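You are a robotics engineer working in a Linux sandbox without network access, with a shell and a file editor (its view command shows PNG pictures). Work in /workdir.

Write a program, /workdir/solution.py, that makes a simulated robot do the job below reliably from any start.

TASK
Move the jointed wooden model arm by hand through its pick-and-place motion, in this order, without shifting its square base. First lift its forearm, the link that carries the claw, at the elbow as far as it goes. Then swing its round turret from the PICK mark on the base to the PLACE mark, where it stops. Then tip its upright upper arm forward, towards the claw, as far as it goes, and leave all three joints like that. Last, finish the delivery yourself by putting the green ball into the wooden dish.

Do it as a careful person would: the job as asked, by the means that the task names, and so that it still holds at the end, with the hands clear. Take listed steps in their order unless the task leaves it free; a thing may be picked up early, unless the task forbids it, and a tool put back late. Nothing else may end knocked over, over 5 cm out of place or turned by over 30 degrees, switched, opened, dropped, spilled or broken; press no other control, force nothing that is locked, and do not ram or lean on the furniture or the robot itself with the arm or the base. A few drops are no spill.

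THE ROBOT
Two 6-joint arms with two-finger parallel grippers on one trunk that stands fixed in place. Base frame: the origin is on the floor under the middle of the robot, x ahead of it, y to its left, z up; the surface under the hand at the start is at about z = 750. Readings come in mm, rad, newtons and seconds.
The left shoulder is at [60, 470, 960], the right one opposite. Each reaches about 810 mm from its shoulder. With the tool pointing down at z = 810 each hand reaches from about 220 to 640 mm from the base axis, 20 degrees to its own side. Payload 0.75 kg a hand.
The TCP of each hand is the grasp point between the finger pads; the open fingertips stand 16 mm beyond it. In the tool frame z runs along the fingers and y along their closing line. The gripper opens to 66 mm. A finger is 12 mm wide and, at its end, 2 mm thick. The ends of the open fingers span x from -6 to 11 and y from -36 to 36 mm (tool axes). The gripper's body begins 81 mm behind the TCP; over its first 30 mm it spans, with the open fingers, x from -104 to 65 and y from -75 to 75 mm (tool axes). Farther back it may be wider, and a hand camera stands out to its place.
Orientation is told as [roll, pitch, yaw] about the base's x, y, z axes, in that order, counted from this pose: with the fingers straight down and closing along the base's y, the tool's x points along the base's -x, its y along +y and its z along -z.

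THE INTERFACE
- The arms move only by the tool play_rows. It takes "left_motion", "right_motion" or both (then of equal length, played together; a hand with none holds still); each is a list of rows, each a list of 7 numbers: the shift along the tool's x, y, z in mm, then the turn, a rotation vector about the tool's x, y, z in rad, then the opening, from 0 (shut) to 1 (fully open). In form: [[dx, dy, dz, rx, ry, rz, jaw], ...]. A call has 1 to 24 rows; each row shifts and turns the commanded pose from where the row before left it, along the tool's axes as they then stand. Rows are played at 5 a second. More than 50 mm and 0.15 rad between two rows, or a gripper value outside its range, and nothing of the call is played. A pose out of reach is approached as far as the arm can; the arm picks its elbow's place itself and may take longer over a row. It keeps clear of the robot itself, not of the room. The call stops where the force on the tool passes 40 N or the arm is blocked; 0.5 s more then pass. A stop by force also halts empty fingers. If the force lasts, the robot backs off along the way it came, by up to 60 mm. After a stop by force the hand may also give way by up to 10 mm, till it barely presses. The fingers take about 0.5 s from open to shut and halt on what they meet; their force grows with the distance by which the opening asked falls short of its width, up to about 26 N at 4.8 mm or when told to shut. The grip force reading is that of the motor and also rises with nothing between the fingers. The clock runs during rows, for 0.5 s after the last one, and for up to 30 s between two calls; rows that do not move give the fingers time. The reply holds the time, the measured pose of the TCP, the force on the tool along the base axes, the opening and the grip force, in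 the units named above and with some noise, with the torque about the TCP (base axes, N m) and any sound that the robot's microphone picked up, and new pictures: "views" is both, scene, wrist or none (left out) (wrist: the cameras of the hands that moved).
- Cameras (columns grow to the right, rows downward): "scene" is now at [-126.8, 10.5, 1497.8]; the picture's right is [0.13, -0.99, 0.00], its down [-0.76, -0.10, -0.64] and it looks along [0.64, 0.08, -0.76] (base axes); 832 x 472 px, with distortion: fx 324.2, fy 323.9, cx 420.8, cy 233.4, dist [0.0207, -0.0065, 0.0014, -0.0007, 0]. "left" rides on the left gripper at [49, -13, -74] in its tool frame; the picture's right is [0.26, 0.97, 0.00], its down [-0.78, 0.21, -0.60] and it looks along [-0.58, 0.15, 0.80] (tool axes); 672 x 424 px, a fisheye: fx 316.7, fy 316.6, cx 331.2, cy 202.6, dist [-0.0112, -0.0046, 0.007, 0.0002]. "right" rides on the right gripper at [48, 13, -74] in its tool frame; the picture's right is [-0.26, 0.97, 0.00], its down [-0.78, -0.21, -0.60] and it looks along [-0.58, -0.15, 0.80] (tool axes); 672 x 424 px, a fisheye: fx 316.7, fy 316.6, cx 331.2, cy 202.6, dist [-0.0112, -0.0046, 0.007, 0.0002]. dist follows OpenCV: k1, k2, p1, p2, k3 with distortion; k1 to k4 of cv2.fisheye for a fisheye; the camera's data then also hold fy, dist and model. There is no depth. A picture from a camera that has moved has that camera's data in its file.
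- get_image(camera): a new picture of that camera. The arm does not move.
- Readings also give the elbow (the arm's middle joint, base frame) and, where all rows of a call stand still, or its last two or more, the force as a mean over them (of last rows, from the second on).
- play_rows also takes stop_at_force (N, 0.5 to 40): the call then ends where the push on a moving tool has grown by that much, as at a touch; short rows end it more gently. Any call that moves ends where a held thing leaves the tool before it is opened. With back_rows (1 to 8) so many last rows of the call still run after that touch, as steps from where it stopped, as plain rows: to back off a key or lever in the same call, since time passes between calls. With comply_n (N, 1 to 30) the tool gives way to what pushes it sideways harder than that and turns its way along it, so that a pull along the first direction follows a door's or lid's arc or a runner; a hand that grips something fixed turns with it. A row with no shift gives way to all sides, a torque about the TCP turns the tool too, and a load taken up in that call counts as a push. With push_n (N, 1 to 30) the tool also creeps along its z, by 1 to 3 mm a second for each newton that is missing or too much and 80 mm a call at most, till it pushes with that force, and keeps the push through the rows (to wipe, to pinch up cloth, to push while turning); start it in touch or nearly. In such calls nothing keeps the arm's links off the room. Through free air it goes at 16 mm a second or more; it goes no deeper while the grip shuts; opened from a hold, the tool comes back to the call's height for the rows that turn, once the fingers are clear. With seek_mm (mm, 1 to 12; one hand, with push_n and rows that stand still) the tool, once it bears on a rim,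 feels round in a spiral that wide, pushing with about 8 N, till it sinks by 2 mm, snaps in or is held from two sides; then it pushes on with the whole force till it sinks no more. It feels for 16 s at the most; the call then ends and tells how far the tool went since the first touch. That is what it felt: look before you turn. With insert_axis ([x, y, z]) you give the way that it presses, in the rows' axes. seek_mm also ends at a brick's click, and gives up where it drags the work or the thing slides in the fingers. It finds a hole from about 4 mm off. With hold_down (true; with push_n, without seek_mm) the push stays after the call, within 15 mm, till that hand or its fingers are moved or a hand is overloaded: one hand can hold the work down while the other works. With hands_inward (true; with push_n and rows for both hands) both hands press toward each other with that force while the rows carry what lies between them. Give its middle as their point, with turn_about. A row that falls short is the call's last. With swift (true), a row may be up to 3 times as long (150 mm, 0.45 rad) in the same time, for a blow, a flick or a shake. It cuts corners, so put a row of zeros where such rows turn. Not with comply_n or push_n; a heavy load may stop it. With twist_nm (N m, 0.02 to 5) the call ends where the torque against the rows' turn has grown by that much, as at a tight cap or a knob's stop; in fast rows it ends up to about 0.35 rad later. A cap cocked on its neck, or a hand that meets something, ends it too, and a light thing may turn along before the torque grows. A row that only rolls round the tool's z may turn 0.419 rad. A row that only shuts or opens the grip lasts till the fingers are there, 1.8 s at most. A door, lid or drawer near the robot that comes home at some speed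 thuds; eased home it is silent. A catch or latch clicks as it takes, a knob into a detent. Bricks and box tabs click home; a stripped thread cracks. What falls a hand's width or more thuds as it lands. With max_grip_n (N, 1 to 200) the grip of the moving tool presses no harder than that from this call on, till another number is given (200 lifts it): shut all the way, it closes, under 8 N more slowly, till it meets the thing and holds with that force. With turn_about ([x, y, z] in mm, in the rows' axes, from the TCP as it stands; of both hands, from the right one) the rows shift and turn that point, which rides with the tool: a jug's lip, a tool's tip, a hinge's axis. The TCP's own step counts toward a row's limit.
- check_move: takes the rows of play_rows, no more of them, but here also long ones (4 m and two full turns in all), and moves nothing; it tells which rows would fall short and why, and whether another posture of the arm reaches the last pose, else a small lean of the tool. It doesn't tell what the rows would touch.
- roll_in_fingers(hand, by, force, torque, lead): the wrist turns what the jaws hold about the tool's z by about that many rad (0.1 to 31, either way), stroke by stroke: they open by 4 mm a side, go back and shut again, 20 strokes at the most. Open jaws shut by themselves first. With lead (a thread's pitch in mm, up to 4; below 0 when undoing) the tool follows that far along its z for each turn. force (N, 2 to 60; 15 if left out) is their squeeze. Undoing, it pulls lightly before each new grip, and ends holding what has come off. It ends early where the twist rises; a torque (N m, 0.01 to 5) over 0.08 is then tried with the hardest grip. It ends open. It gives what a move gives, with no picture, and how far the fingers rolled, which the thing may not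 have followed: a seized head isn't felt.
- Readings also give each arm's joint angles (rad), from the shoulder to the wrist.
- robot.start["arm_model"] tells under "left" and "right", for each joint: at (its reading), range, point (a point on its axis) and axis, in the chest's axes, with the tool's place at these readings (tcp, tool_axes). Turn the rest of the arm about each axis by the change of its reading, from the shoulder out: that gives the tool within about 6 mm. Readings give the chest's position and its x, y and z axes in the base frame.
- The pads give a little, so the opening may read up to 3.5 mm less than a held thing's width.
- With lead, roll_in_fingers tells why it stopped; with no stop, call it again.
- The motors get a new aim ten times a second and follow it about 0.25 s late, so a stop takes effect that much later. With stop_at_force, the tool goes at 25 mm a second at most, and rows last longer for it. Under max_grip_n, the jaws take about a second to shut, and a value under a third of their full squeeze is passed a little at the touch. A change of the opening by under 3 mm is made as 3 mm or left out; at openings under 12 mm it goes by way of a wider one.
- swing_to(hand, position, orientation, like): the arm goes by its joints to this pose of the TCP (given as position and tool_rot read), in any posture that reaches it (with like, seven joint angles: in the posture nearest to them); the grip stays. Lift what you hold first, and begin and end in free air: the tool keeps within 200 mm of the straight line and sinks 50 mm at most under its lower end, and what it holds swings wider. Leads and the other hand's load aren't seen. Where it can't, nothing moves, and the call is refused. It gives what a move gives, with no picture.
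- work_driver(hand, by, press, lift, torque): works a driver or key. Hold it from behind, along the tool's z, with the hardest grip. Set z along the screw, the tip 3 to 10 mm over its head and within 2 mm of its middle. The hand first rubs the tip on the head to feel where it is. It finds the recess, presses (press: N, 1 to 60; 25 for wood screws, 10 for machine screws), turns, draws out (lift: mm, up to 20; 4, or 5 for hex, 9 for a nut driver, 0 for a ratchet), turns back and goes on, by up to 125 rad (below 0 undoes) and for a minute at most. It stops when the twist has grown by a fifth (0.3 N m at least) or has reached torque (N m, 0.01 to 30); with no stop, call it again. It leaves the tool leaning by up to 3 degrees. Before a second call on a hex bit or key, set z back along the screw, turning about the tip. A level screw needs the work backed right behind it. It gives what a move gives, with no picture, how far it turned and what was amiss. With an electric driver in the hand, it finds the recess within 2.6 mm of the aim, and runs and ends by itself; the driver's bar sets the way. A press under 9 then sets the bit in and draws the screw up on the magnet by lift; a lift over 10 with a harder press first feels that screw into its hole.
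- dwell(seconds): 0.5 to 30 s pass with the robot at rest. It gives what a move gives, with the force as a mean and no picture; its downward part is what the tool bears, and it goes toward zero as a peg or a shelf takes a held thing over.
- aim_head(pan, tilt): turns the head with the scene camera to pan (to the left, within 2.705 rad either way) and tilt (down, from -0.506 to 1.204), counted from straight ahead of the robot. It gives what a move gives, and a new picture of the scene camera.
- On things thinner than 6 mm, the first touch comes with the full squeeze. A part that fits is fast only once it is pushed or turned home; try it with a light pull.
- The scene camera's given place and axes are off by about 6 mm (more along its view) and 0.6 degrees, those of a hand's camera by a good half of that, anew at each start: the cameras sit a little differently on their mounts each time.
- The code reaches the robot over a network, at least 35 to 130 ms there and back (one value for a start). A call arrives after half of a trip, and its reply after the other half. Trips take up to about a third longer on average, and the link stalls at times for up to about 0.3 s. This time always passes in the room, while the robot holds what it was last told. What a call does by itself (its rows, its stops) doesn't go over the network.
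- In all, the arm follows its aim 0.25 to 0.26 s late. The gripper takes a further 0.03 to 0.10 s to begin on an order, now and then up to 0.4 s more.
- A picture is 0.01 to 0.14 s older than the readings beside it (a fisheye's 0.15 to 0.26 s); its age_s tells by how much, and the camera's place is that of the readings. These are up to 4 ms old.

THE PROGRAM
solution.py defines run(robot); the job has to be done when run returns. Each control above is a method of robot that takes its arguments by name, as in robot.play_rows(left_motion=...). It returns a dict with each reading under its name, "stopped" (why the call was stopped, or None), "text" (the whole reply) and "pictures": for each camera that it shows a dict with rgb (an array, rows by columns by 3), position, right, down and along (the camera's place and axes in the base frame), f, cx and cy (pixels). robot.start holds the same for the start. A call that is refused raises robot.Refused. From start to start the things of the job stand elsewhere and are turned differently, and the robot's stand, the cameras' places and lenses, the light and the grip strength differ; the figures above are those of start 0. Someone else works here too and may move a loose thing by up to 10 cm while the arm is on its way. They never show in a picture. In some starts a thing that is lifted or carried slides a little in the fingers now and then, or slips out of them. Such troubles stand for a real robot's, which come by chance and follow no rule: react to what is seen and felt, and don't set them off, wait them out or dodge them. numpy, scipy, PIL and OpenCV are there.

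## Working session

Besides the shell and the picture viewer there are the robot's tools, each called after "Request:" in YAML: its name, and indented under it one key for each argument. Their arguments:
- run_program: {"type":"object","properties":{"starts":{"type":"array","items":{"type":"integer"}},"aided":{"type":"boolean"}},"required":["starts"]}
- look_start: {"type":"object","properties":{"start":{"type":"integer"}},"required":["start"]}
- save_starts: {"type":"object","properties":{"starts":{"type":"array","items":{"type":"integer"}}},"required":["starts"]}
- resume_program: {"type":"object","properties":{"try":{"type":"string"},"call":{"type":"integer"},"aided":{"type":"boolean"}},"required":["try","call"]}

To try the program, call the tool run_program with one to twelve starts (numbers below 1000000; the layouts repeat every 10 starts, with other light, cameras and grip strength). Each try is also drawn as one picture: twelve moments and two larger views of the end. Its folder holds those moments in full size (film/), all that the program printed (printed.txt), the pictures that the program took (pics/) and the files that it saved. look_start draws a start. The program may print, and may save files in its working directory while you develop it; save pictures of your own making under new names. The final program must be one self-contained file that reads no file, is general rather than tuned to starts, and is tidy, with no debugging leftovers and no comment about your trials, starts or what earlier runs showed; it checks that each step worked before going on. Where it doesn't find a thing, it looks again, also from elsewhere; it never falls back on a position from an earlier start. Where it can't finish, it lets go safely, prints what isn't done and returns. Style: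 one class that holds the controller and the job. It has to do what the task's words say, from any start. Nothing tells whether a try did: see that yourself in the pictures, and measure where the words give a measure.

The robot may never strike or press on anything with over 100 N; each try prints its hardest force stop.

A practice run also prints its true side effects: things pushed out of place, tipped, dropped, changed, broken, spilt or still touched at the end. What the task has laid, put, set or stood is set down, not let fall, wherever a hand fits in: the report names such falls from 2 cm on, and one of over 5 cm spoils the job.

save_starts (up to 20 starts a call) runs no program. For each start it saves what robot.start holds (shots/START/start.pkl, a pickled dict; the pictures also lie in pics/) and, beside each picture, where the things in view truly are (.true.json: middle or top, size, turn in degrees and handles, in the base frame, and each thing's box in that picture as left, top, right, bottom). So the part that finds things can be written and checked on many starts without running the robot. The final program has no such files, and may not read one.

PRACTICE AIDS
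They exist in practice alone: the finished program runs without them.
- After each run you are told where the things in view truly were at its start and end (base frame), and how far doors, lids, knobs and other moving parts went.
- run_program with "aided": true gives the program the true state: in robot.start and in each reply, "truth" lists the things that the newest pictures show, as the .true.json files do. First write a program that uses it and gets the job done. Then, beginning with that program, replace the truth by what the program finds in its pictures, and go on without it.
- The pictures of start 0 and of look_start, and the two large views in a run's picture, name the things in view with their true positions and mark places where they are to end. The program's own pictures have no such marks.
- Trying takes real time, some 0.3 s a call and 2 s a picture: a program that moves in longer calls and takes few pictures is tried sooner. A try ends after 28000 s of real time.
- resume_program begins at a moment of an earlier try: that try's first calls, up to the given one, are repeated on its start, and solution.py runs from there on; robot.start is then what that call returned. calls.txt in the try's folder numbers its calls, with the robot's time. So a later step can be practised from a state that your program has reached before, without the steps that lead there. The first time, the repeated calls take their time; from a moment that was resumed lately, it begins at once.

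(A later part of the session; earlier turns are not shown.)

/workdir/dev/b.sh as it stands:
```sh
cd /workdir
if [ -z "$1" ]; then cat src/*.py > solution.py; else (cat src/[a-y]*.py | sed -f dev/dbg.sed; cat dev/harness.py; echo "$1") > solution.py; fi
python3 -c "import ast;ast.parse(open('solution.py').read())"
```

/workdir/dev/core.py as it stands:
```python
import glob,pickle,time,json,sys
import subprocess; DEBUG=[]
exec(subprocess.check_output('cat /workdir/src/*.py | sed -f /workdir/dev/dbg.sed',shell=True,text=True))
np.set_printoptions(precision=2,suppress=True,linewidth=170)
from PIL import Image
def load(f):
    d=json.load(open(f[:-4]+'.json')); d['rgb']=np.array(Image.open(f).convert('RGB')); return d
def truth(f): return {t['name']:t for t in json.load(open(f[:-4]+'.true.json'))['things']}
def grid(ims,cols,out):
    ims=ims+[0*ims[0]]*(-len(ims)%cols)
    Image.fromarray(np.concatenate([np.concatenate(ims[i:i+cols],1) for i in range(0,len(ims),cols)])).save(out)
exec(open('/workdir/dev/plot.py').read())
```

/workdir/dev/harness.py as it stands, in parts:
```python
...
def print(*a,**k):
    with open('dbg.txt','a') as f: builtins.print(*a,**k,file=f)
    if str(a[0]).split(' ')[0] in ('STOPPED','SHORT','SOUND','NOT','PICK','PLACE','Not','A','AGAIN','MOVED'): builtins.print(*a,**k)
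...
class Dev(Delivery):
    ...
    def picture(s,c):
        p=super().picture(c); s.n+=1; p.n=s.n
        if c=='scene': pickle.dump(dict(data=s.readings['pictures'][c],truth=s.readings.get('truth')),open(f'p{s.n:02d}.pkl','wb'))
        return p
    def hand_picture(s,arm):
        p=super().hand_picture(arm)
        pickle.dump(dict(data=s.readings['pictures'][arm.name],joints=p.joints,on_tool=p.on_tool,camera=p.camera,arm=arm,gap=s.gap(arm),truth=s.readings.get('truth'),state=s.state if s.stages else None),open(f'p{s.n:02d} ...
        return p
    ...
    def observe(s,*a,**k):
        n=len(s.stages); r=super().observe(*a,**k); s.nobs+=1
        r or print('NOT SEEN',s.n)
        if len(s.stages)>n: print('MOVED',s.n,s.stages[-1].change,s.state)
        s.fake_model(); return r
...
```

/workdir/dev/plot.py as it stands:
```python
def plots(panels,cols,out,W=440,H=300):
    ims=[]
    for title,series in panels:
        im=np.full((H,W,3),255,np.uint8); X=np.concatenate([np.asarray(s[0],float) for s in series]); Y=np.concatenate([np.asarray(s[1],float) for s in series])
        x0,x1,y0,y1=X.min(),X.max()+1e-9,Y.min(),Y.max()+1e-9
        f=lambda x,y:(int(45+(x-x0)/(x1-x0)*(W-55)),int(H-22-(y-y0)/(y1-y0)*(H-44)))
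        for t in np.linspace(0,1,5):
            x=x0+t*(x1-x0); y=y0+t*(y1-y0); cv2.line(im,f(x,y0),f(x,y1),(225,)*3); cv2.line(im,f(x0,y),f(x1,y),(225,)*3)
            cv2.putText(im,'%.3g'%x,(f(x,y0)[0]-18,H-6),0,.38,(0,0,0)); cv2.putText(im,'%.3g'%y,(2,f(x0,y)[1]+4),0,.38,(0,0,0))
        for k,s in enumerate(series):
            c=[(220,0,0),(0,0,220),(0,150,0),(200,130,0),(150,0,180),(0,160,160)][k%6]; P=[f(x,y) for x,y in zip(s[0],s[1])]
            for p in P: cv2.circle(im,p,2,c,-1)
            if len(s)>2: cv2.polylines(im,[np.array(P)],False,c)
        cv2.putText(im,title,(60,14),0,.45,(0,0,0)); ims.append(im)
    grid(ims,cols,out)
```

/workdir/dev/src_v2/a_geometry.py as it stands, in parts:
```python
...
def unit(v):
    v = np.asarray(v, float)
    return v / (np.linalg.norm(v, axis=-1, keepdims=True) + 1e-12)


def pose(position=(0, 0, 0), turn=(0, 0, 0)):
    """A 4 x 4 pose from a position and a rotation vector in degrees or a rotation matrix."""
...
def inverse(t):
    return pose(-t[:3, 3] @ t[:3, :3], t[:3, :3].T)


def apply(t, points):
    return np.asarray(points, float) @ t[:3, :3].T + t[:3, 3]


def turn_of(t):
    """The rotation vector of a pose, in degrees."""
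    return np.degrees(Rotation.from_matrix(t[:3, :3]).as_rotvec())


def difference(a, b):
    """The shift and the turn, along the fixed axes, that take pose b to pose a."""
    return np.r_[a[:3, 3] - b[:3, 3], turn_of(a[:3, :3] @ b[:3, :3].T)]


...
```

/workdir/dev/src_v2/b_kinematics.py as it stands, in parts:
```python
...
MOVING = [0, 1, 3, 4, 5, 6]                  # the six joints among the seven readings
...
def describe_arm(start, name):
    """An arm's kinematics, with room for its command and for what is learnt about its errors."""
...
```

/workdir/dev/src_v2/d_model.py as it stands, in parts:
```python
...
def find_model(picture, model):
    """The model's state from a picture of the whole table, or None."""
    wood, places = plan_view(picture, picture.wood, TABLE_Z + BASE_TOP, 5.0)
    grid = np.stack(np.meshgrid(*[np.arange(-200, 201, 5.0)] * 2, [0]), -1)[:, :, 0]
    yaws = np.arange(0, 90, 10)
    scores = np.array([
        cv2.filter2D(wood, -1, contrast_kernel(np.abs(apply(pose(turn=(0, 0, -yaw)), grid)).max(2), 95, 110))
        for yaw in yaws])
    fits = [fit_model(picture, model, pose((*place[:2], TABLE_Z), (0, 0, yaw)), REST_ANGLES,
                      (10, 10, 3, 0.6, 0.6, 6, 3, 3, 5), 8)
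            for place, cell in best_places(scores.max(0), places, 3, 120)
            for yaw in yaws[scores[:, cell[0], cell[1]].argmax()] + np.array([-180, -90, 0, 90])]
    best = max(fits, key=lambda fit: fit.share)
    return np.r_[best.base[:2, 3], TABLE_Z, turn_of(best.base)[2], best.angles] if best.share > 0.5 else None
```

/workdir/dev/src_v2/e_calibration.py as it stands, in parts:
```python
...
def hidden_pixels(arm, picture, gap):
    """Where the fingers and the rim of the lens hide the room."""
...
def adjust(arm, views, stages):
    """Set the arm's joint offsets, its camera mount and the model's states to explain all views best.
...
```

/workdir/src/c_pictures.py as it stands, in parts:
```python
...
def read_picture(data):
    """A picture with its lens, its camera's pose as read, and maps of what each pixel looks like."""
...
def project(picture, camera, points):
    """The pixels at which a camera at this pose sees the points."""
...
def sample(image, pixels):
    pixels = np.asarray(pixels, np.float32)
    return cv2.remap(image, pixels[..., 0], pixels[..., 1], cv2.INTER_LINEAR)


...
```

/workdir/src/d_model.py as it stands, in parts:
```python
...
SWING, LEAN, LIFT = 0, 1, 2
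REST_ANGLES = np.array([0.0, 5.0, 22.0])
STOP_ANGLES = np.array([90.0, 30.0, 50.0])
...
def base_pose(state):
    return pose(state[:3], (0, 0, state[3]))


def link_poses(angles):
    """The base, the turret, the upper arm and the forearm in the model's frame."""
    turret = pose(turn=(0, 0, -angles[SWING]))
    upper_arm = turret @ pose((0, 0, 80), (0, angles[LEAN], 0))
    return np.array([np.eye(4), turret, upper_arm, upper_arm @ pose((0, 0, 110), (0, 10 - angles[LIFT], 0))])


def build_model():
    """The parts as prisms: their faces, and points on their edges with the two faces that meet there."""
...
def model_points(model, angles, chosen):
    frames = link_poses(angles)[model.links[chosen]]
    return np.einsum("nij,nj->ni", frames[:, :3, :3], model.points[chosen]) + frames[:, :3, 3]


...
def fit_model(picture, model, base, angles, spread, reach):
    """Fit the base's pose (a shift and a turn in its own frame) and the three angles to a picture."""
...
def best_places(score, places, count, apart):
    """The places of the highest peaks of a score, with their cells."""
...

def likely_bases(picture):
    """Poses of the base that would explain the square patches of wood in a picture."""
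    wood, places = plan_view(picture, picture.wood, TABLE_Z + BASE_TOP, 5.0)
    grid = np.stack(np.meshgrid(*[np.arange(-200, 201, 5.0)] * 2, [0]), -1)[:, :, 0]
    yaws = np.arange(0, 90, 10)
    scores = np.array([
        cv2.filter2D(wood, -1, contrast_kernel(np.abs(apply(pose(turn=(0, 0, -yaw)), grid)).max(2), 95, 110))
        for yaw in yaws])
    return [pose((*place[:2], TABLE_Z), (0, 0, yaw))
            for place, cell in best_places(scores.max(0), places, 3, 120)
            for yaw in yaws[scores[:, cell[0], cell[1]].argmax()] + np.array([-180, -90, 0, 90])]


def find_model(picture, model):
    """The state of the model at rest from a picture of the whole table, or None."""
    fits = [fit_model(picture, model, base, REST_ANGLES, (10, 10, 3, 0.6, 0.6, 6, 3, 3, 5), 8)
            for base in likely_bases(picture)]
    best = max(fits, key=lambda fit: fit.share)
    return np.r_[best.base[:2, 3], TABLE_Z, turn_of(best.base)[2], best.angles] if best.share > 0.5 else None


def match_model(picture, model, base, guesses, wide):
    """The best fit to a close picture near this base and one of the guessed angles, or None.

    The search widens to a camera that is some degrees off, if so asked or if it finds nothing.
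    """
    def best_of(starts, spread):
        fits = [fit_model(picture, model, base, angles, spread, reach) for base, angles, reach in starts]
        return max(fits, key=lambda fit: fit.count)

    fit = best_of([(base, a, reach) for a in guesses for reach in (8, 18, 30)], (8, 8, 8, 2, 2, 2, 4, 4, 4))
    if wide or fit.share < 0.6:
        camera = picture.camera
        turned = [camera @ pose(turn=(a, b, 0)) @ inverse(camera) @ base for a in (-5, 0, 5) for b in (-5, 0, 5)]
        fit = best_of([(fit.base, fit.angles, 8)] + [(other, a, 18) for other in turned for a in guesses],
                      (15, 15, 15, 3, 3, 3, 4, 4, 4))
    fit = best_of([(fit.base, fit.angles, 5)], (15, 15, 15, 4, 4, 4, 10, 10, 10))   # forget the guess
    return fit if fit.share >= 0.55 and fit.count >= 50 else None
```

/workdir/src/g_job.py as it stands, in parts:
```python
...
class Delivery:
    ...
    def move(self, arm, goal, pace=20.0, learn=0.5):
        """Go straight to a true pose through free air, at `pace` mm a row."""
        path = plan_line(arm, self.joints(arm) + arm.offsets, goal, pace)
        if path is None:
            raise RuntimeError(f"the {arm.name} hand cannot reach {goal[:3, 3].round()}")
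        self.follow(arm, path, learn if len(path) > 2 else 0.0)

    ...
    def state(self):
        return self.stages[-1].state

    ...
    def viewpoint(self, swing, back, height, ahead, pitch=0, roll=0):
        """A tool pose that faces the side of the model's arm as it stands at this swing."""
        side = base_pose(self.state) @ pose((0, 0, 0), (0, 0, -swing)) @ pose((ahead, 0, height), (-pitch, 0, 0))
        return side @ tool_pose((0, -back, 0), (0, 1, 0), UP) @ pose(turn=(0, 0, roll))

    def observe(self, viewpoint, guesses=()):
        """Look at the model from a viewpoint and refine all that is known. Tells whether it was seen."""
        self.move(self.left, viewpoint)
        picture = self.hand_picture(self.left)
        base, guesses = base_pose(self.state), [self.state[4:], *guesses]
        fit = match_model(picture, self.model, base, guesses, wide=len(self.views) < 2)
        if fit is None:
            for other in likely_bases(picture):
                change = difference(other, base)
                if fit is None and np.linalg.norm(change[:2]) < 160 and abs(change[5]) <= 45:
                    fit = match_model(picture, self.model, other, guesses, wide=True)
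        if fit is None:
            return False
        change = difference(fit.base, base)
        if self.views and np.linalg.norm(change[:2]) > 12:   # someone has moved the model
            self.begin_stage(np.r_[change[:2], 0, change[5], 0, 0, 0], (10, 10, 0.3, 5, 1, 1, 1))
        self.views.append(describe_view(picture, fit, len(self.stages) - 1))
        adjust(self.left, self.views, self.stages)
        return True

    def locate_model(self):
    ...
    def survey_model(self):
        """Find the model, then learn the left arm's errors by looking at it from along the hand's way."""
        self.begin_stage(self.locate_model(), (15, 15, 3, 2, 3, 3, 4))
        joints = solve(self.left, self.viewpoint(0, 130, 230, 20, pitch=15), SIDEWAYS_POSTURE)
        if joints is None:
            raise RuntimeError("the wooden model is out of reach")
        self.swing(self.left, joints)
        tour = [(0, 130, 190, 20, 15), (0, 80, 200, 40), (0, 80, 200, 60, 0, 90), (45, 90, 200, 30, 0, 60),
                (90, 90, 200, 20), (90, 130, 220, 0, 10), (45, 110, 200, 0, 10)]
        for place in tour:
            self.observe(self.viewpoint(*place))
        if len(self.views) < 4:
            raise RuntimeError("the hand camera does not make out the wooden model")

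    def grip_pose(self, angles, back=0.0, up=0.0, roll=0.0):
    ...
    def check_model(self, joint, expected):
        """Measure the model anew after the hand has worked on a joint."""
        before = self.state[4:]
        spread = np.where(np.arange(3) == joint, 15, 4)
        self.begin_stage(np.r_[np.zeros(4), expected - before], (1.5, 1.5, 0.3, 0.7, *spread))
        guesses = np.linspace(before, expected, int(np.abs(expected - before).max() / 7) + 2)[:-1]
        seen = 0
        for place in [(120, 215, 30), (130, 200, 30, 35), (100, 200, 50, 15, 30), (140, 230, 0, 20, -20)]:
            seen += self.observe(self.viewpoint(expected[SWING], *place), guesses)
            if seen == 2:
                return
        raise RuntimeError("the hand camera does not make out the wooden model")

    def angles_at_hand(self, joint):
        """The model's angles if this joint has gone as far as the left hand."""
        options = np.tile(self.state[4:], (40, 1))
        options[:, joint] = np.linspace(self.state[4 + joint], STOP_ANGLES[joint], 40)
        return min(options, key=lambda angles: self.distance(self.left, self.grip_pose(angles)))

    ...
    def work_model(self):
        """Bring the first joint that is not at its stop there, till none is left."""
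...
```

View /workdir/view/m.png

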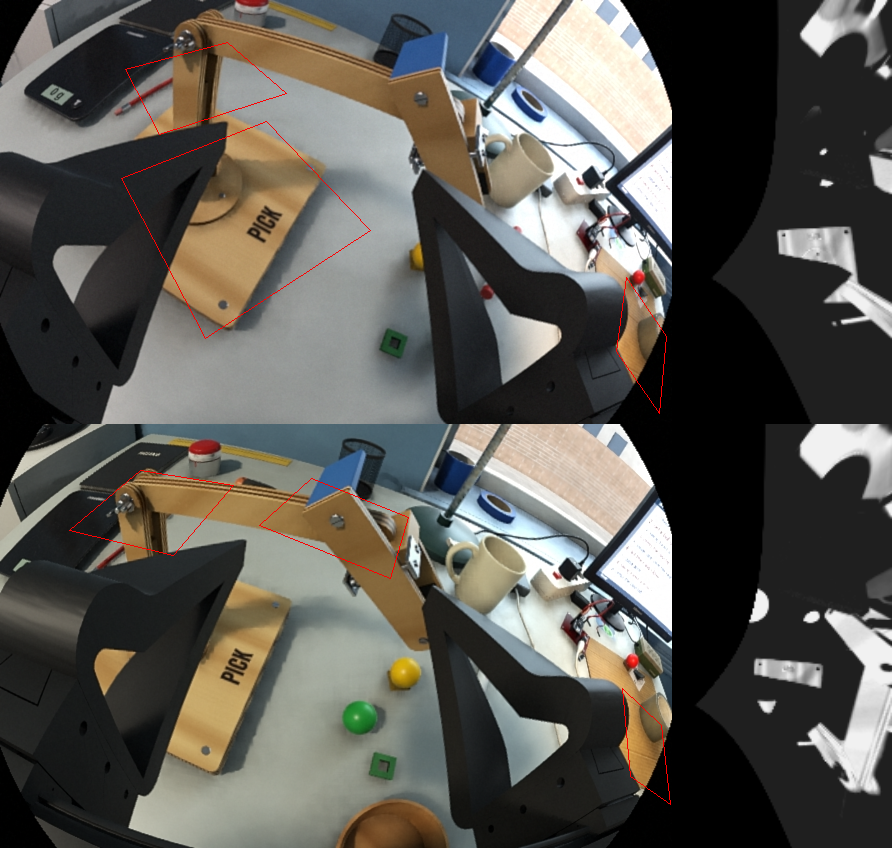

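```bash
cd /workdir; python3 - <<'E'
s=open('src/d_model.py').read()
old=open('dev/src_v2/d_model.py').read()
i=s.index('def likely_bases('); j=s.index('def match_model(')
s=s[:i]+old[old.index('def find_model('):].replace("The model's state from a picture","The state of the model at rest from a picture")+'''

def likely_bases(picture, model, base, angles):
    """The poses of the base, around this one, that put most of the model on wood in a picture."""
    frames = link_poses(angles)[model.links, :3, :3]
    inwards = -np.einsum("nij,nj->ni", frames, unit(model.directions[1] + model.directions[2]))
    points = (model_points(model, angles, slice(None)) + 4 * inwards)[::3]
    wood = cv2.blur(np.where(picture.hidden > 0.5, np.float32(0.6), np.minimum(picture.wood, 0.9)), (15, 15))
    steps = np.arange(-120, 121, 10)
    places = np.stack(np.meshgrid(steps, steps, [0]), -1)[:, :, 0]
    turns = [base @ pose(turn=(0, 0, yaw)) for yaw in range(-32, 33, 8)]
    scores = np.array([
        sample(wood, project(picture, picture.camera, apply(turn, points) + places.reshape(-1, 1, 3))).mean(1)
        for turn in turns]).reshape(len(turns), len(steps), len(steps))
    return [pose(place) @ turns[scores[:, cell[0], cell[1]].argmax()]
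            for place, cell in best_places(scores.max(0), places, 3, 35)]


'''+s[j:]
open('src/d_model.py','w').write(s)
E
cat > dev/m5.py <<'E'
exec(open('/workdir/dev/core.py').read())
model=build_model(); rng=np.random.default_rng(1)
def ld(run,n):
    d=pickle.load(open(f'runs/{run}/p{n:02d}.pkl','rb')); p=read_picture(d['data']); p.joints,p.on_tool,p.camera=d['joints'],d['on_tool'],d['camera']; p.hidden=hidden_pixels(d['arm'],p,66); return p,d
def find(p,base,a,wide):
    f=match_model(p,model,base,[a],wide); k=0
    if f is None:
        for k,o in enumerate(likely_bases(p,model,base,a),1):
            f=match_model(p,model,o,[a],True)
            if f is not None: break
    return f,k
for run,n in [('022_start0',4),('022_start0',5),('022_start4',4),('022_start4',5)]:
    p,d=ld(run,n); f,k=find(p,base_pose(d['state']),d['state'][4:],True); print(run,n,k,f and (f.base[:3,3],turn_of(f.base),f.angles,round(f.share,2),f.count))
for run in sys.argv[1:]:
    o=[]; t=time.time()
    for n in (4,5,6,7,8,9,10,12,14,16):
        p,d=ld(run,n); b=base_pose(d['state']); a=d['state'][4:]; f0=match_model(p,model,b,[a],True)
        r,ph=rng.uniform(30,100),rng.uniform(0,6.3); b2=pose((r*np.cos(ph),r*np.sin(ph),0))@b@pose(turn=(0,0,rng.uniform(-25,25)))
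        f,k=find(p,b2,a,n<6); o.append('-' if f is None else '%d:%d(%d)'%(k,np.linalg.norm(f.base[:3,3]-f0.base[:3,3]),f.share*100))
    print(run,' '.join(o),'%.0fs'%(time.time()-t))
E
python3 dev/m5.py 020_start20 020_start24 020_start26 021_start31 021_start40 021_start44
```

```text
022_start0 4 1 (array([608.69, 148.74, 771.73]), array([  6.07,  -0.19, -93.53]), array([-0.31,  3.81, 20.54]), np.float64(0.85), 164)
022_start0 5 3 (array([606.02, 144.09, 772.55]), array([  6.12,   0.25, -89.58]), array([ 2.4 ,  7.55, 21.64]), np.float64(0.8), 128)
022_start4 4 1 (array([527.11, 178.54, 750.11]), array([  1.11,  -1.98, -85.53]), array([-0.76,  4.78, 21.28]), np.float64(0.82), 126)
022_start4 5 1 (array([528.3 , 166.81, 751.17]), array([  1.01,  -2.2 , -86.05]), array([ 0.42,  7.28, 24.22]), np.float64(0.65), 76)
020_start20 1:0(83) 1:0(90) 2:0(87) 0:0(79) 0:5(68) 1:0(84) 0:0(82) 1:0(92) 1:0(87) 1:0(85) 13s
020_start24 1:0(85) 1:0(78) 0:0(94) 1:0(86) 1:0(88) 1:0(84) 0:0(82) 1:0(87) 1:0(75) 1:0(80) 13s
020_start26 0:0(74) 1:0(74) 1:0(92) 1:0(73) 1:0(90) 1:0(84) 1:0(84) 0:0(88) 1:0(77) 0:0(86) 13s
021_start31 1:0(93) 0:0(89) 0:0(97) 1:0(93) 1:0(95) 0:10(58) 1:0(85) 0:0(86) 1:0(89) 0:2(82) 12s
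021_start40 1:0(84) 0:20(64) 0:0(96) 0:0(81) 1:0(94) 1:0(85) 1:0(88) 1:0(91) 0:7(68) 1:0(83) 13s
021_start44 1:0(86) 1:0(82) 1:1(81) 1:0(79) 1:0(74) 1:0(77) 0:0(80) 0:8(64) 1:0(78) 1:0(90) 14s
```

```bash
cd /workdir; python3 - <<'E'
s=open('src/d_model.py').read()
s=s[:s.index('def match_model(')]+'''def match_model(picture, model, base, guesses, wide):
    """The best fit to a close picture near this base and one of the guessed angles, or None.

    If so asked, or if the fit is poor, the camera may be some degrees off and the base elsewhere.
    """
    def best_of(starts, spread):
        fits = [fit_model(picture, model, start, angles, spread, reach) for start, angles, reach in starts]
        return max(fits, key=lambda fit: fit.count)

    fit = best_of([(base, a, reach) for a in guesses for reach in (8, 18, 30)], (8, 8, 8, 2, 2, 2, 4, 4, 4))
    if wide or fit.share < 0.7:
        camera = picture.camera
        turns = [camera @ pose(turn=(a, b, 0)) @ inverse(camera) for a in (-5, 0, 5) for b in (-5, 0, 5)]
        starts = [(base, a) for a in guesses]
        starts += [(other, guesses[0]) for other in likely_bases(picture, model, base, guesses[0])]
        fit = best_of([(fit.base, fit.angles, 8)] + [(turn @ start, a, 18) for turn in turns for start, a in starts],
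                      (15, 15, 15, 3, 3, 3, 4, 4, 4))
    fit = best_of([(fit.base, fit.angles, 5)], (15, 15, 15, 4, 4, 4, 10, 10, 10))   # forget the guess
    return fit if fit.share >= 0.55 and fit.count >= 50 else None
'''
open('src/d_model.py','w').write(s)
g='src/g_job.py'
s=open(g).read()
def between(a,b,new):
    global s
    i=s.index(a); j=s.index(b,i); s=s[:i]+new+s[j:]
between('    def observe(self','        change = difference(fit.base, base)','''    def observe(self, viewpoint, guesses=()):
        """Look at the model from a viewpoint, or else from farther off, and refine all that is known."""
        base = base_pose(self.state)
        for back, roll in ((0, 0), (25, 25), (50, -25), (50, 50)):
            self.move(self.left, viewpoint @ pose((0, 0, -back), (0, 0, roll)))
            picture = self.hand_picture(self.left)
            fit = match_model(picture, self.model, base, [self.state[4:], *guesses], wide=len(self.views) < 2)
            if fit is not None:
                break
        else:
            raise RuntimeError("the hand camera does not make out the wooden model")
''')
s=s.replace('''        adjust(self.left, self.views, self.stages)
        return True
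''','''        adjust(self.left, self.views, self.stages)
''')
s=s.replace('''            self.observe(self.viewpoint(*place))
        if len(self.views) < 4:
            raise RuntimeError("the hand camera does not make out the wooden model")
''','''            self.observe(self.viewpoint(*place))
''')
between('        seen = 0\n','    def angles_at_hand','''        for place in [(120, 215, 30), (130, 200, 30, 35)]:
            self.observe(self.viewpoint(expected[SWING], *place), guesses)

''')
open(g,'w').write(s)
s=open('dev/harness.py').read()
s=s.replace("n=len(s.stages); r=super().observe(*a,**k); s.nobs+=1\n        r or print('NOT SEEN',s.n)","n=len(s.stages); m=s.n; r=super().observe(*a,**k); s.nobs+=1\n        s.n==m+1 or print('NOT SEEN at once',m,s.n)")
open('dev/harness.py','w').write(s)
s=open('dev/m5.py').read()
s=s[:s.index("    if f is None:\n        for k")]+s[s.index("    return f,k"):]
open('dev/m5.py','w').write(s)
E
python3 dev/m5.py 020_start20 021_start31 021_start40 021_start44; python3 dev/m1.py | head -20
```

```text
022_start0 4 0 (array([608.82, 148.71, 771.7 ]), array([  6.14,  -0.18, -93.58]), array([-0.39,  3.67, 20.43]), np.float64(0.85), 165)
022_start0 5 0 (array([606.02, 144.09, 772.55]), array([  6.12,   0.25, -89.58]), array([ 2.4 ,  7.55, 21.64]), np.float64(0.8), 128)
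022_start4 4 0 (array([527.11, 178.53, 750.18]), array([  1.14,  -1.97, -85.53]), array([-0.74,  4.76, 21.3 ]), np.float64(0.82), 126)
022_start4 5 0 (array([528.3 , 166.81, 751.17]), array([  1.01,  -2.2 , -86.05]), array([ 0.42,  7.28, 24.22]), np.float64(0.65), 76)
020_start20 0:0(83) 0:0(90) 0:0(87) 0:0(79) 0:0(88) 0:0(84) 0:0(81) 0:0(91) 0:0(86) 0:0(85) 27s
021_start31 0:0(92) 0:0(88) 0:0(97) 0:0(93) 0:0(95) 0:0(93) 0:0(86) 0:0(86) 0:0(89) 0:0(80) 25s
021_start40 0:0(85) 0:0(90) 0:0(96) 0:0(82) 0:0(94) 0:0(85) 0:0(87) 0:0(90) 0:0(83) 0:0(83) 28s
021_start44 0:0(86) 0:0(82) 0:0(79) 0:0(77) 0:0(76) 0:0(77) 0:0(81) 0:0(89) 0:0(78) 0:0(90) 28sTraceback (most recent call last):
  File "/workdir/dev/m1.py", line 24, in <module>
    r=Rep(run); t=time.time(); r.work_model(); print(run[-2:],' '.join(r.out),'%.0fs'%(time.time()-t))
                               ~~~~~~~~~~~~^^
  File "<string>", line 852, in work_model
  File "<string>", line 846, in joints_to_do
AttributeError: 'Rep' object has no attribute 'stops'
```

```bash
cd /workdir; sh dev/b.sh "def run(robot): Dev(robot).run(model={0:(30,-90,15),5:(60,70,-20),10:(-50,60,10)},stop=SWING,ball=(-40,-90),dish=(70,-70),slip=1,blind=1)"
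```

```text
(no output)
```

Request:
run_program:
  starts: [0,4]
  aided: true

```text
start 0: the program ran to its end; ended at 48 s after 29 calls; force stops 0; side effects: none; picture: runs/023_start0/film.png
truly, at the start (base frame, mm): wooden forearm middle [593.0, 46.0, 946.0], turned to 21.9 degrees (shut 0.0, open 50.0); wooden turret middle [590.0, 163.0, 791.0], turned to 0.0 degrees (shut 0.0, open 90.0); wooden upper arm middle [590.0, 155.0, 884.0], turned to 25.0 degrees (shut 0.0, open 25.0); green ball middle [577.0, -131.0, 766.0], turned 47.0 degrees; wooden dish top [436.0, -261.0, 754.0], turned 152.0 degrees; upper wing nut middle [573.0, 150.0, 939.0], turned to -0.0 degrees (shut 0.0, open -180.0); blue claw tab middle [575.0, 2.0, 952.0], turned to -6.0 degrees (shut -6.0, open 16.0); lamp shade middle [576.0, -254.0, 1127.0], turned to -0.0 degrees (shut 0.0, open -35.0); lower wing nut middle [567.0, 160.0, 830.0], turned to 0.0 degrees (shut 0.0, open -180.0); wooden dish middle [436.0, -261.0, 765.0], turned 152.0 degrees; green ball seat middle [550.0, -80.0, 752.0], turned -90.0 degrees
truly, at the end (base frame, mm): wooden forearm middle [593.0, 46.0, 946.0], turned to 21.9 degrees (shut 0.0, open 50.0); wooden turret middle [590.0, 163.0, 791.0], turned to 0.0 degrees (shut 0.0, open 90.0); wooden upper arm middle [590.0, 155.0, 884.0], turned to 25.0 degrees (shut 0.0, open 25.0); green ball middle [577.0, -131.0, 766.0], turned 47.0 degrees; wooden dish top [436.0, -261.0, 754.0], turned 152.0 degrees; upper wing nut middle [573.0, 150.0, 939.0], turned to -0.0 degrees (shut 0.0, open -180.0); lower wing nut middle [567.0, 160.0, 830.0], turned to 0.0 degrees (shut 0.0, open -180.0); wooden arm middle [590.0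, 160.0, 762.0], turned -90.0 degrees; kitchen scale tare button middle [599.0, 388.0, 769.0], slid to -0.0 (shut 0.0, open 2.0); pencil middle [710.0, 320.0, 754.0], turned -10.0 degrees; blue claw tab middle [575.0, 2.0, 952.0], turned to -6.0 degrees (shut -6.0, open 16.0); kitchen scale middle [680.0, 450.0, 759.0], turned -85.0 degrees; lamp shade middle [576.0, -254.0, 1127.0], turned to -0.0 degrees (shut 0.0, open -35.0); yellow ball middle [650.0, -80.0, 770.0], turned -90.0 degrees; green ball seat middle [550.0, -80.0, 752.0], turned -90.0 degrees; cross screwdriver middle [900.0, 140.0, 765.0], turned -90.0 degrees
truly, parts that move: wooden forearm turns from 0 (shut) to 50 (open) degrees: 21.9 at the start, 21.9 to 21.9 on the way, 21.9 at the end; wooden turret turns from 0 (shut) to 90 (open) degrees: 0 at the start, 0 to 0 on the way, 0 at the end; wooden upper arm turns from 0 (shut) to 25 (open) degrees: 25 at the start, 25 to 25 on the way, 25 at the end; upper wing nut turns from 0 (shut) to -180 (open) degrees: -0 at the start, -0 to -0 on the way, -0 at the end; blue claw tab turns from -6 (shut) to 16 (open) degrees: -6 at the start, -6 to -6 on the way, -6 at the end; lamp shade turns from 0 (shut) to -35 (open) degrees: -0 at the start, -0 to -0 on the way, -0 at the end; lower wing nut turns from 0 (shut) to -180 (open) degrees: 0 at the start, 0 to 0 on the way, 0 at the end; lamp arm turns from 0 (shut) to 30 (open) degrees: -0 at the start, -0 to -0 on the way, -0 at the end
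Not done: lift the forearm, swing the turret to PLACE, tip the upper arm forward, put the green ball into the dish (the left hand cannot reach [693. 346. 991.]).

start 4: the program ran to its end; ended at 50 s after 29 calls; force stops 0; side effects: none; picture: runs/023_start4/film.png
truly, at the start (base frame, mm): wooden forearm middle [543.0, 46.0, 946.0], turned to 21.9 degrees (shut 0.0, open 50.0); wooden turret middle [540.0, 163.0, 791.0], turned to 0.0 degrees (shut 0.0, open 90.0); wooden upper arm middle [540.0, 155.0, 884.0], turned to 25.0 degrees (shut 0.0, open 25.0); green ball middle [536.0, -43.0, 766.0], turned 37.0 degrees; wooden dish top [415.0, -101.0, 754.0], turned 56.0 degrees; upper wing nut middle [523.0, 150.0, 939.0], turned to -0.0 degrees (shut 0.0, open -180.0); cardboard chute middle [555.0, -706.0, 792.0], turned -90.0 degrees; blue claw tab middle [525.0, 3.0, 952.0], turned to -6.0 degrees (shut -6.0, open 16.0); lower wing nut middle [517.0, 160.0, 830.0], turned to 0.0 degrees (shut 0.0, open -180.0); lamp shade middle [564.0, -351.0, 1126.0], turned to -1.2 degrees (shut 0.0, open -35.0); wooden arm middle [540.0, 160.0, 762.0], turned -90.0 degrees; duct tape roll middle [682.0, -694.0, 777.0], turned -90.0 degrees; computer mouse middle [610.0, -875.0, 766.0], turned -98.0 degrees
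truly, at the end (base frame, mm): wooden forearm middle [543.0, 46.0, 946.0], turned to 21.9 degrees (shut 0.0, open 50.0); wooden turret middle [540.0, 163.0, 791.0], turned to 0.0 degrees (shut 0.0, open 90.0); wooden upper arm middle [540.0, 155.0, 884.0], turned to 25.0 degrees (shut 0.0, open 25.0); green ball middle [536.0, -43.0, 766.0], turned 37.0 degrees; wooden dish top [415.0, -101.0, 754.0], turned 56.0 degrees; upper wing nut middle [523.0, 150.0, 939.0], turned to -0.0 degrees (shut 0.0, open -180.0); lower wing nut middle [517.0, 160.0, 830.0], turned to 0.0 degrees (shut 0.0, open -180.0); wooden arm middle [540.0, 160.0, 762.0], turned -90.0 degrees; kitchen scale tare button middle [549.0, 388.0, 769.0], slid to -0.0 (shut 0.0, open 2.0); pencil middle [660.0, 320.0, 754.0], turned -10.0 degrees; blue claw tab middle [525.0, 3.0, 952.0], turned to -6.0 degrees (shut -6.0, open 16.0); kitchen scale middle [630.0, 450.0, 759.0], turned -85.0 degrees; lamp shade middle [564.0, -351.0, 1126.0], turned to -1.2 degrees (shut 0.0, open -35.0); yellow ball middle [600.0, -80.0, 770.0], turned -90.0 degrees; green ball seat middle [500.0, -80.0, 752.0], turned -90.0 degrees; cross screwdriver middle [850.0, 140.0, 765.0], turned -90.0 degrees
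truly, parts that move: wooden forearm turns from 0 (shut) to 50 (open) degrees: 21.9 at the start, 21.9 to 21.9 on the way, 21.9 at the end; wooden turret turns from 0 (shut) to 90 (open) degrees: 0 at the start, 0 to 0 on the way, 0 at the end; wooden upper arm turns from 0 (shut) to 25 (open) degrees: 25 at the start, 25 to 25 on the way, 25 at the end; upper wing nut turns from 0 (shut) to -180 (open) degrees: -0 at the start, -0 to -0 on the way, -0 at the end; blue claw tab turns from -6 (shut) to 16 (open) degrees: -6 at the start, -6 to -6 on the way, -6 at the end; lower wing nut turns from 0 (shut) to -180 (open) degrees: 0 at the start, 0 to 0 on the way, 0 at the end; lamp shade turns from 0 (shut) to -35 (open) degrees: -1.2 at the start, -1.2 to -1.2 on the way, -1.2 at the end; kitchen scale tare button slides from 0 (shut) to 2 (open) mm: -0 at the start, -0 to -0 on the way, -0 at the end
MOVED 5 [18.5 -7.   0.  -0.9  0.   0.   0. ] [540.  174.7 750.8 -88.3  -0.1   5.5  22. ]
Not done: lift the forearm, swing the turret to PLACE, tip the upper arm forward, put the green ball into the dish (the left hand cannot reach [642. 366. 992.]).
```

```bash
cd /workdir; cat > dev/m6.py <<'E'
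exec(open('/workdir/dev/core.py').read())
start=pickle.load(open('shots/0/start.pkl','rb'))
class Kin(Delivery):
    def __init__(s,st):
        s.left,s.right=(describe_arm(start,n) for n in('left','right')); s.q={n:np.array(start[n+'_joint angles'])[MOVING] for n in('left','right')}
        s.model,s.views,s.stages,s.stops,s.trouble=MODEL,[],[],STOP_ANGLES.copy(),None; s.st=st; s.k=0
    def joints(s,a): return s.q[a.name]
    def follow(s,a,path,*x,**k): s.q[a.name]=path[-1]
    def swing(s,a,j): s.q[a.name]=j
    def play(s,*a,**k): pass
    def gap(s,a): return 14
    def locate_model(s): return np.r_[s.st[:2],750,s.st[2],REST_ANGLES]
    def hand_picture(s,a): s.k+=1; return None
    def lead_joint(s,j):
        try: super().lead_joint(j)
        except RuntimeError as e: raise KeyError('L%d'%j)
    def pinch_forearm(s,f):
        try: super().pinch_forearm(f)
        except RuntimeError as e: raise KeyError('P%d'%s.k)
MODEL=build_model()
def match_model(p,m,base,g,wide): return SimpleNamespace(base=base)
def describe_view(*a): return None
def adjust(*a): pass
if __name__=='__main__':
  for yaw in map(int,sys.argv[1:]):
    print('yaw',yaw)
    for x in (690,640,590,540,490,440,390):
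        o=[]
        for y in (310,260,210,160,110,60,10):
            k=Kin((x,y,yaw))
            try: k.work_model(); o.append('.')
            except RuntimeError as e: o.append('v%d'%k.k)
            except KeyError as e: o.append(e.args[0])
        print(x,' '.join('%-4s'%v for v in o))
E
time python3 dev/m6.py -100 -90 -75
```

```text
yaw -100
690 v4   v4   v4   v4   v4   v4   v4  
640 v4   v4   v4   v4   v4   v4   v4  
590 v4   v4   v5   .    .    .    v5  
540 v4   v4   v11  .    .    .    .   
490 v4   v4   v11  .    .    .    .   
440 v4   v4   .    .    .    .    .   
390 v4   v11  .    .    .    .    .   
yaw -90
690 v4   v4   v4   v4   v4   v4   v1  
640 v5   .    .    .    P8   P8   v2  
590 v5   .    .    .    .    P8   P7  
540 v11  .    .    .    .    .    P8  
490 v11  .    .    .    .    .    P8  
440 v11  .    .    .    .    .    .   
390 v11  .    .    .    .    .    .   
yaw -75
690 .    .    P8   P7   v1   v0   v0  
640 .    .    .    P8   P7   v1   v0  
590 .    .    .    .    P8   v2   v0  
540 .    .    .    .    P8   P7   v1  
490 .    .    .    .    .    P7   v1  
440 .    .    .    .    .    P8   v2  
390 v3   .    .    .    .    .    v2  
real	0m12.629s
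user	0m12.733s
sys	0m0.047s
```

```bash
cd /workdir; python3 - <<'E'
exec(open('/workdir/dev/core.py').read())
for n in range(10):
    T=truth(glob.glob(f'shots/{n}/pics/*scene.png')[0]); pv=np.array(T['wooden turret']['pivot'][:2]); b=np.array(T['green ball']['centre'][:2]); d=T['wooden dish']; d=np.array(d.get('centre',d.get('top'))[:2])
    s=pickle.load(open(f'shots/{n}/start.pkl','rb'))
    print(n,pv,b,d,b-pv,d-pv,np.round(s['chest position']),s['head pan, tilt'] if 'head pan, tilt' in s else '')
E
```

```text
0 [590. 160.] [ 577. -131.] [ 436. -261.] [ -13. -291.] [-154. -421.] [ -0.   0. 960.] [0.129, 0.871]
1 [590. 110.] [ 545. -239.] [ 340. -179.] [ -45. -349.] [-250. -289.] [ -0.   0. 960.] [0.056, 0.846]
2 [590. 210.] [568. -74.] [ 485. -181.] [ -22. -284.] [-105. -391.] [  0.   0. 960.] [0.126, 0.717]
3 [590. 110.] [562. -44.] [ 381. -174.] [ -28. -154.] [-209. -284.] [  0.  -0. 960.] [-0.105, 0.656]
4 [540. 160.] [536. -43.] [ 415. -101.] [  -4. -203.] [-125. -261.] [ -0.  -0. 960.] [-0.075, 0.895]
5 [540. 160.] [ 516. -140.] [ 371. -205.] [ -24. -300.] [-169. -365.] [  0.  -0. 960.] [-0.126, 0.941]
6 [490. 210.] [453.  35.] [332. -77.] [ -37. -175.] [-158. -287.] [ -0.  -0. 960.] [0.194, 0.784]
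7 [540. 110.] [486. -44.] [ 309. -212.] [ -54. -154.] [-231. -322.] [  0.  -0. 960.] [-0.443, 0.745]
8 [540. 160.] [ 531. -119.] [ 392. -130.] [  -9. -279.] [-148. -290.] [ -0.  -0. 960.] [0.077, 0.73]
9 [540. 160.] [550. -31.] [ 356. -122.] [  10. -191.] [-184. -282.] [ -0.   0. 960.] [0.12, 0.782]
```

```bash
cd /workdir; sh dev/b.sh "def run(robot): Dev(robot).run(model={5:(-60,40,10),10:(-50,60,10)},stop=SWING,ball=(-40,-90),dish=(70,-70),slip=1,blind=1)"
```

```text
(no output)
```

Request:
run_program:
  starts: [0,4]
  aided: true

```text
start 0: the program ran to its end; ended at 338 s after 206 calls; force stops 0; side effects: none; picture: runs/024_start0/film.png
truly, at the start (base frame, mm): wooden forearm middle [593.0, 46.0, 946.0], turned to 21.9 degrees (shut 0.0, open 50.0); wooden turret middle [590.0, 163.0, 791.0], turned to 0.0 degrees (shut 0.0, open 90.0); wooden upper arm middle [590.0, 155.0, 884.0], turned to 25.0 degrees (shut 0.0, open 25.0); green ball middle [577.0, -131.0, 766.0], turned 47.0 degrees; wooden dish top [436.0, -261.0, 754.0], turned 152.0 degrees; upper wing nut middle [573.0, 150.0, 939.0], turned to -0.0 degrees (shut 0.0, open -180.0); blue claw tab middle [575.0, 2.0, 952.0], turned to -6.0 degrees (shut -6.0, open 16.0); lamp shade middle [576.0, -254.0, 1127.0], turned to -0.0 degrees (shut 0.0, open -35.0); lower wing nut middle [567.0, 160.0, 830.0], turned to 0.0 degrees (shut 0.0, open -180.0); wooden dish middle [436.0, -261.0, 765.0], turned 152.0 degrees; green ball seat middle [550.0, -80.0, 752.0], turned -90.0 degrees
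truly, at the end (base frame, mm): wooden forearm middle [430.0, 158.0, 937.0], turned to 50.0 degrees (shut 0.0, open 50.0); wooden turret middle [592.0, 160.0, 791.0], turned to 89.9 degrees (shut 0.0, open 90.0); wooden upper arm middle [561.0, 160.0, 877.0], turned to 0.1 degrees (shut 0.0, open 25.0); green ball middle [428.0, -264.0, 770.0], turned 42.0 degrees; wooden dish top [436.0, -261.0, 754.0], turned 152.0 degrees; upper wing nut middle [534.0, 177.0, 925.0], turned to -0.0 degrees (shut 0.0, open -180.0); blue claw tab middle [387.0, 176.0, 945.0], turned to -6.0 degrees (shut -6.0, open 16.0); lower wing nut middle [589.0, 183.0, 830.0], turned to -0.0 degrees (shut 0.0, open -180.0); wooden arm middle [589.0, 160.0, 762.0], turned -91.0 degrees; kitchen scale tare button middle [599.0, 388.0, 769.0], slid to -0.0 (shut 0.0, open 2.0); pencil middle [710.0, 320.0, 754.0], turned -10.0 degrees; kitchen scale middle [680.0, 450.0, 759.0], turned -85.0 degrees; lamp shade middle [576.0, -254.0, 1127.0], turned to -0.0 degrees (shut 0.0, open -35.0); wooden dish middle [436.0, -261.0, 765.0], turned 152.0 degrees; yellow ball middle [650.0, -80.0, 770.0], turned -90.0 degrees; green ball seat middle [550.0, -80.0, 752.0], turned -90.0 degrees
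truly, parts that move: wooden forearm turns from 0 (shut) to 50 (open) degrees: 21.9 at the start, 21 to 50 on the way, 50 at the end; wooden turret turns from 0 (shut) to 90 (open) degrees: 0 at the start, 0 to 90 on the way, 89.9 at the end; wooden upper arm turns from 0 (shut) to 25 (open) degrees: 25 at the start, -0 to 25 on the way, 0.1 at the end; upper wing nut turns from 0 (shut) to -180 (open) degrees: -0 at the start, -0 to -0 on the way, -0 at the end; blue claw tab turns from -6 (shut) to 16 (open) degrees: -6 at the start, -6 to -6 on the way, -6 at the end; lamp shade turns from 0 (shut) to -35 (open) degrees: -0 at the start, -0 to -0 on the way, -0 at the end; lower wing nut turns from 0 (shut) to -180 (open) degrees: 0 at the start, 0 to 0 on the way, -0 at the end; kitchen scale tare button slides from 0 (shut) to 2 (open) mm: -0 at the start, -0 to -0 on the way, -0 at the end
MOVED 9 [ 60.2 -39.9   0.   -9.9   0.    0.    0. ] [589.2 153.5 748.  -90.3   1.4   5.1  21.7]
MOVED 14 [ 45.5 -58.5   0.  -26.4   0.    0.    0. ] [585.5 150.9 747.7 -93.   -0.5   5.2  49.6]
NOT SEEN at once 16 18
NOT SEEN at once 20 22
NOT SEEN at once 24 26
PLACE FAILED fake slip
AGAIN 39

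start 4: the program ran to its end; ended at 320 s after 183 calls; force stops 0; side effects: none; picture: runs/024_start4/film.png
truly, at the start (base frame, mm): wooden forearm middle [543.0, 46.0, 946.0], turned to 21.9 degrees (shut 0.0, open 50.0); wooden turret middle [540.0, 163.0, 791.0], turned to 0.0 degrees (shut 0.0, open 90.0); wooden upper arm middle [540.0, 155.0, 884.0], turned to 25.0 degrees (shut 0.0, open 25.0); green ball middle [536.0, -43.0, 766.0], turned 37.0 degrees; wooden dish top [415.0, -101.0, 754.0], turned 56.0 degrees; upper wing nut middle [523.0, 150.0, 939.0], turned to -0.0 degrees (shut 0.0, open -180.0); cardboard chute middle [555.0, -706.0, 792.0], turned -90.0 degrees; blue claw tab middle [525.0, 3.0, 952.0], turned to -6.0 degrees (shut -6.0, open 16.0); lower wing nut middle [517.0, 160.0, 830.0], turned to 0.0 degrees (shut 0.0, open -180.0); lamp shade middle [564.0, -351.0, 1126.0], turned to -1.2 degrees (shut 0.0, open -35.0); wooden arm middle [540.0, 160.0, 762.0], turned -90.0 degrees; duct tape roll middle [682.0, -694.0, 777.0], turned -90.0 degrees; computer mouse middle [610.0, -875.0, 766.0], turned -98.0 degrees
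truly, at the end (base frame, mm): wooden forearm middle [380.0, 160.0, 937.0], turned to 49.6 degrees (shut 0.0, open 50.0); wooden turret middle [541.0, 161.0, 791.0], turned to 89.6 degrees (shut 0.0, open 90.0); wooden upper arm middle [511.0, 161.0, 877.0], turned to 0.2 degrees (shut 0.0, open 25.0); green ball middle [406.0, -108.0, 770.0], turned -40.0 degrees; wooden dish top [415.0, -101.0, 754.0], turned 56.0 degrees; upper wing nut middle [484.0, 178.0, 925.0], turned to -0.0 degrees (shut 0.0, open -180.0); blue claw tab middle [337.0, 178.0, 945.0], turned to -6.0 degrees (shut -6.0, open 16.0); lower wing nut middle [538.0, 184.0, 830.0], turned to -0.0 degrees (shut 0.0, open -180.0); wooden arm middle [538.0, 161.0, 762.0], turned -91.0 degrees; kitchen scale tare button middle [549.0, 388.0, 769.0], slid to -0.0 (shut 0.0, open 2.0); pencil middle [660.0, 320.0, 754.0], turned -10.0 degrees; lamp shade middle [564.0, -351.0, 1126.0], turned to -1.2 degrees (shut 0.0, open -35.0); kitchen scale middle [630.0, 450.0, 759.0], turned -85.0 degrees; wooden dish middle [415.0, -101.0, 765.0], turned 56.0 degrees; yellow ball middle [600.0, -80.0, 770.0], turned -90.0 degrees; cross screwdriver middle [850.0, 140.0, 765.0], turned -90.0 degrees
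truly, parts that move: wooden forearm turns from 0 (shut) to 50 (open) degrees: 21.9 at the start, 21 to 50 on the way, 49.6 at the end; wooden turret turns from 0 (shut) to 90 (open) degrees: 0 at the start, 0 to 90 on the way, 89.6 at the end; wooden upper arm turns from 0 (shut) to 25 (open) degrees: 25 at the start, 0.2 to 25 on the way, 0.2 at the end; upper wing nut turns from 0 (shut) to -180 (open) degrees: -0 at the start, -0 to -0 on the way, -0 at the end; blue claw tab turns from -6 (shut) to 16 (open) degrees: -6 at the start, -6 to -6 on the way, -6 at the end; lower wing nut turns from 0 (shut) to -180 (open) degrees: 0 at the start, 0 to 0 on the way, -0 at the end; lamp shade turns from 0 (shut) to -35 (open) degrees: -1.2 at the start, -1.2 to -1.2 on the way, -1.2 at the end; kitchen scale tare button slides from 0 (shut) to 2 (open) mm: -0 at the start, -0 to -0 on the way, -0 at the end
MOVED 9 [ 60.9 -39.5   0.   -9.9   0.    0.    0. ] [536.7 165.5 750.  -89.3   0.5   5.1  22.1]
NOT SEEN at once 13 17
MOVED 17 [ 51.7 -61.9   0.  -12.4   0.    0.    0. ] [537.9 162.8 749.7 -90.4   0.    5.2  49.8]
NOT SEEN at once 19 21
NOT SEEN at once 23 25
PLACE FAILED fake slip
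```

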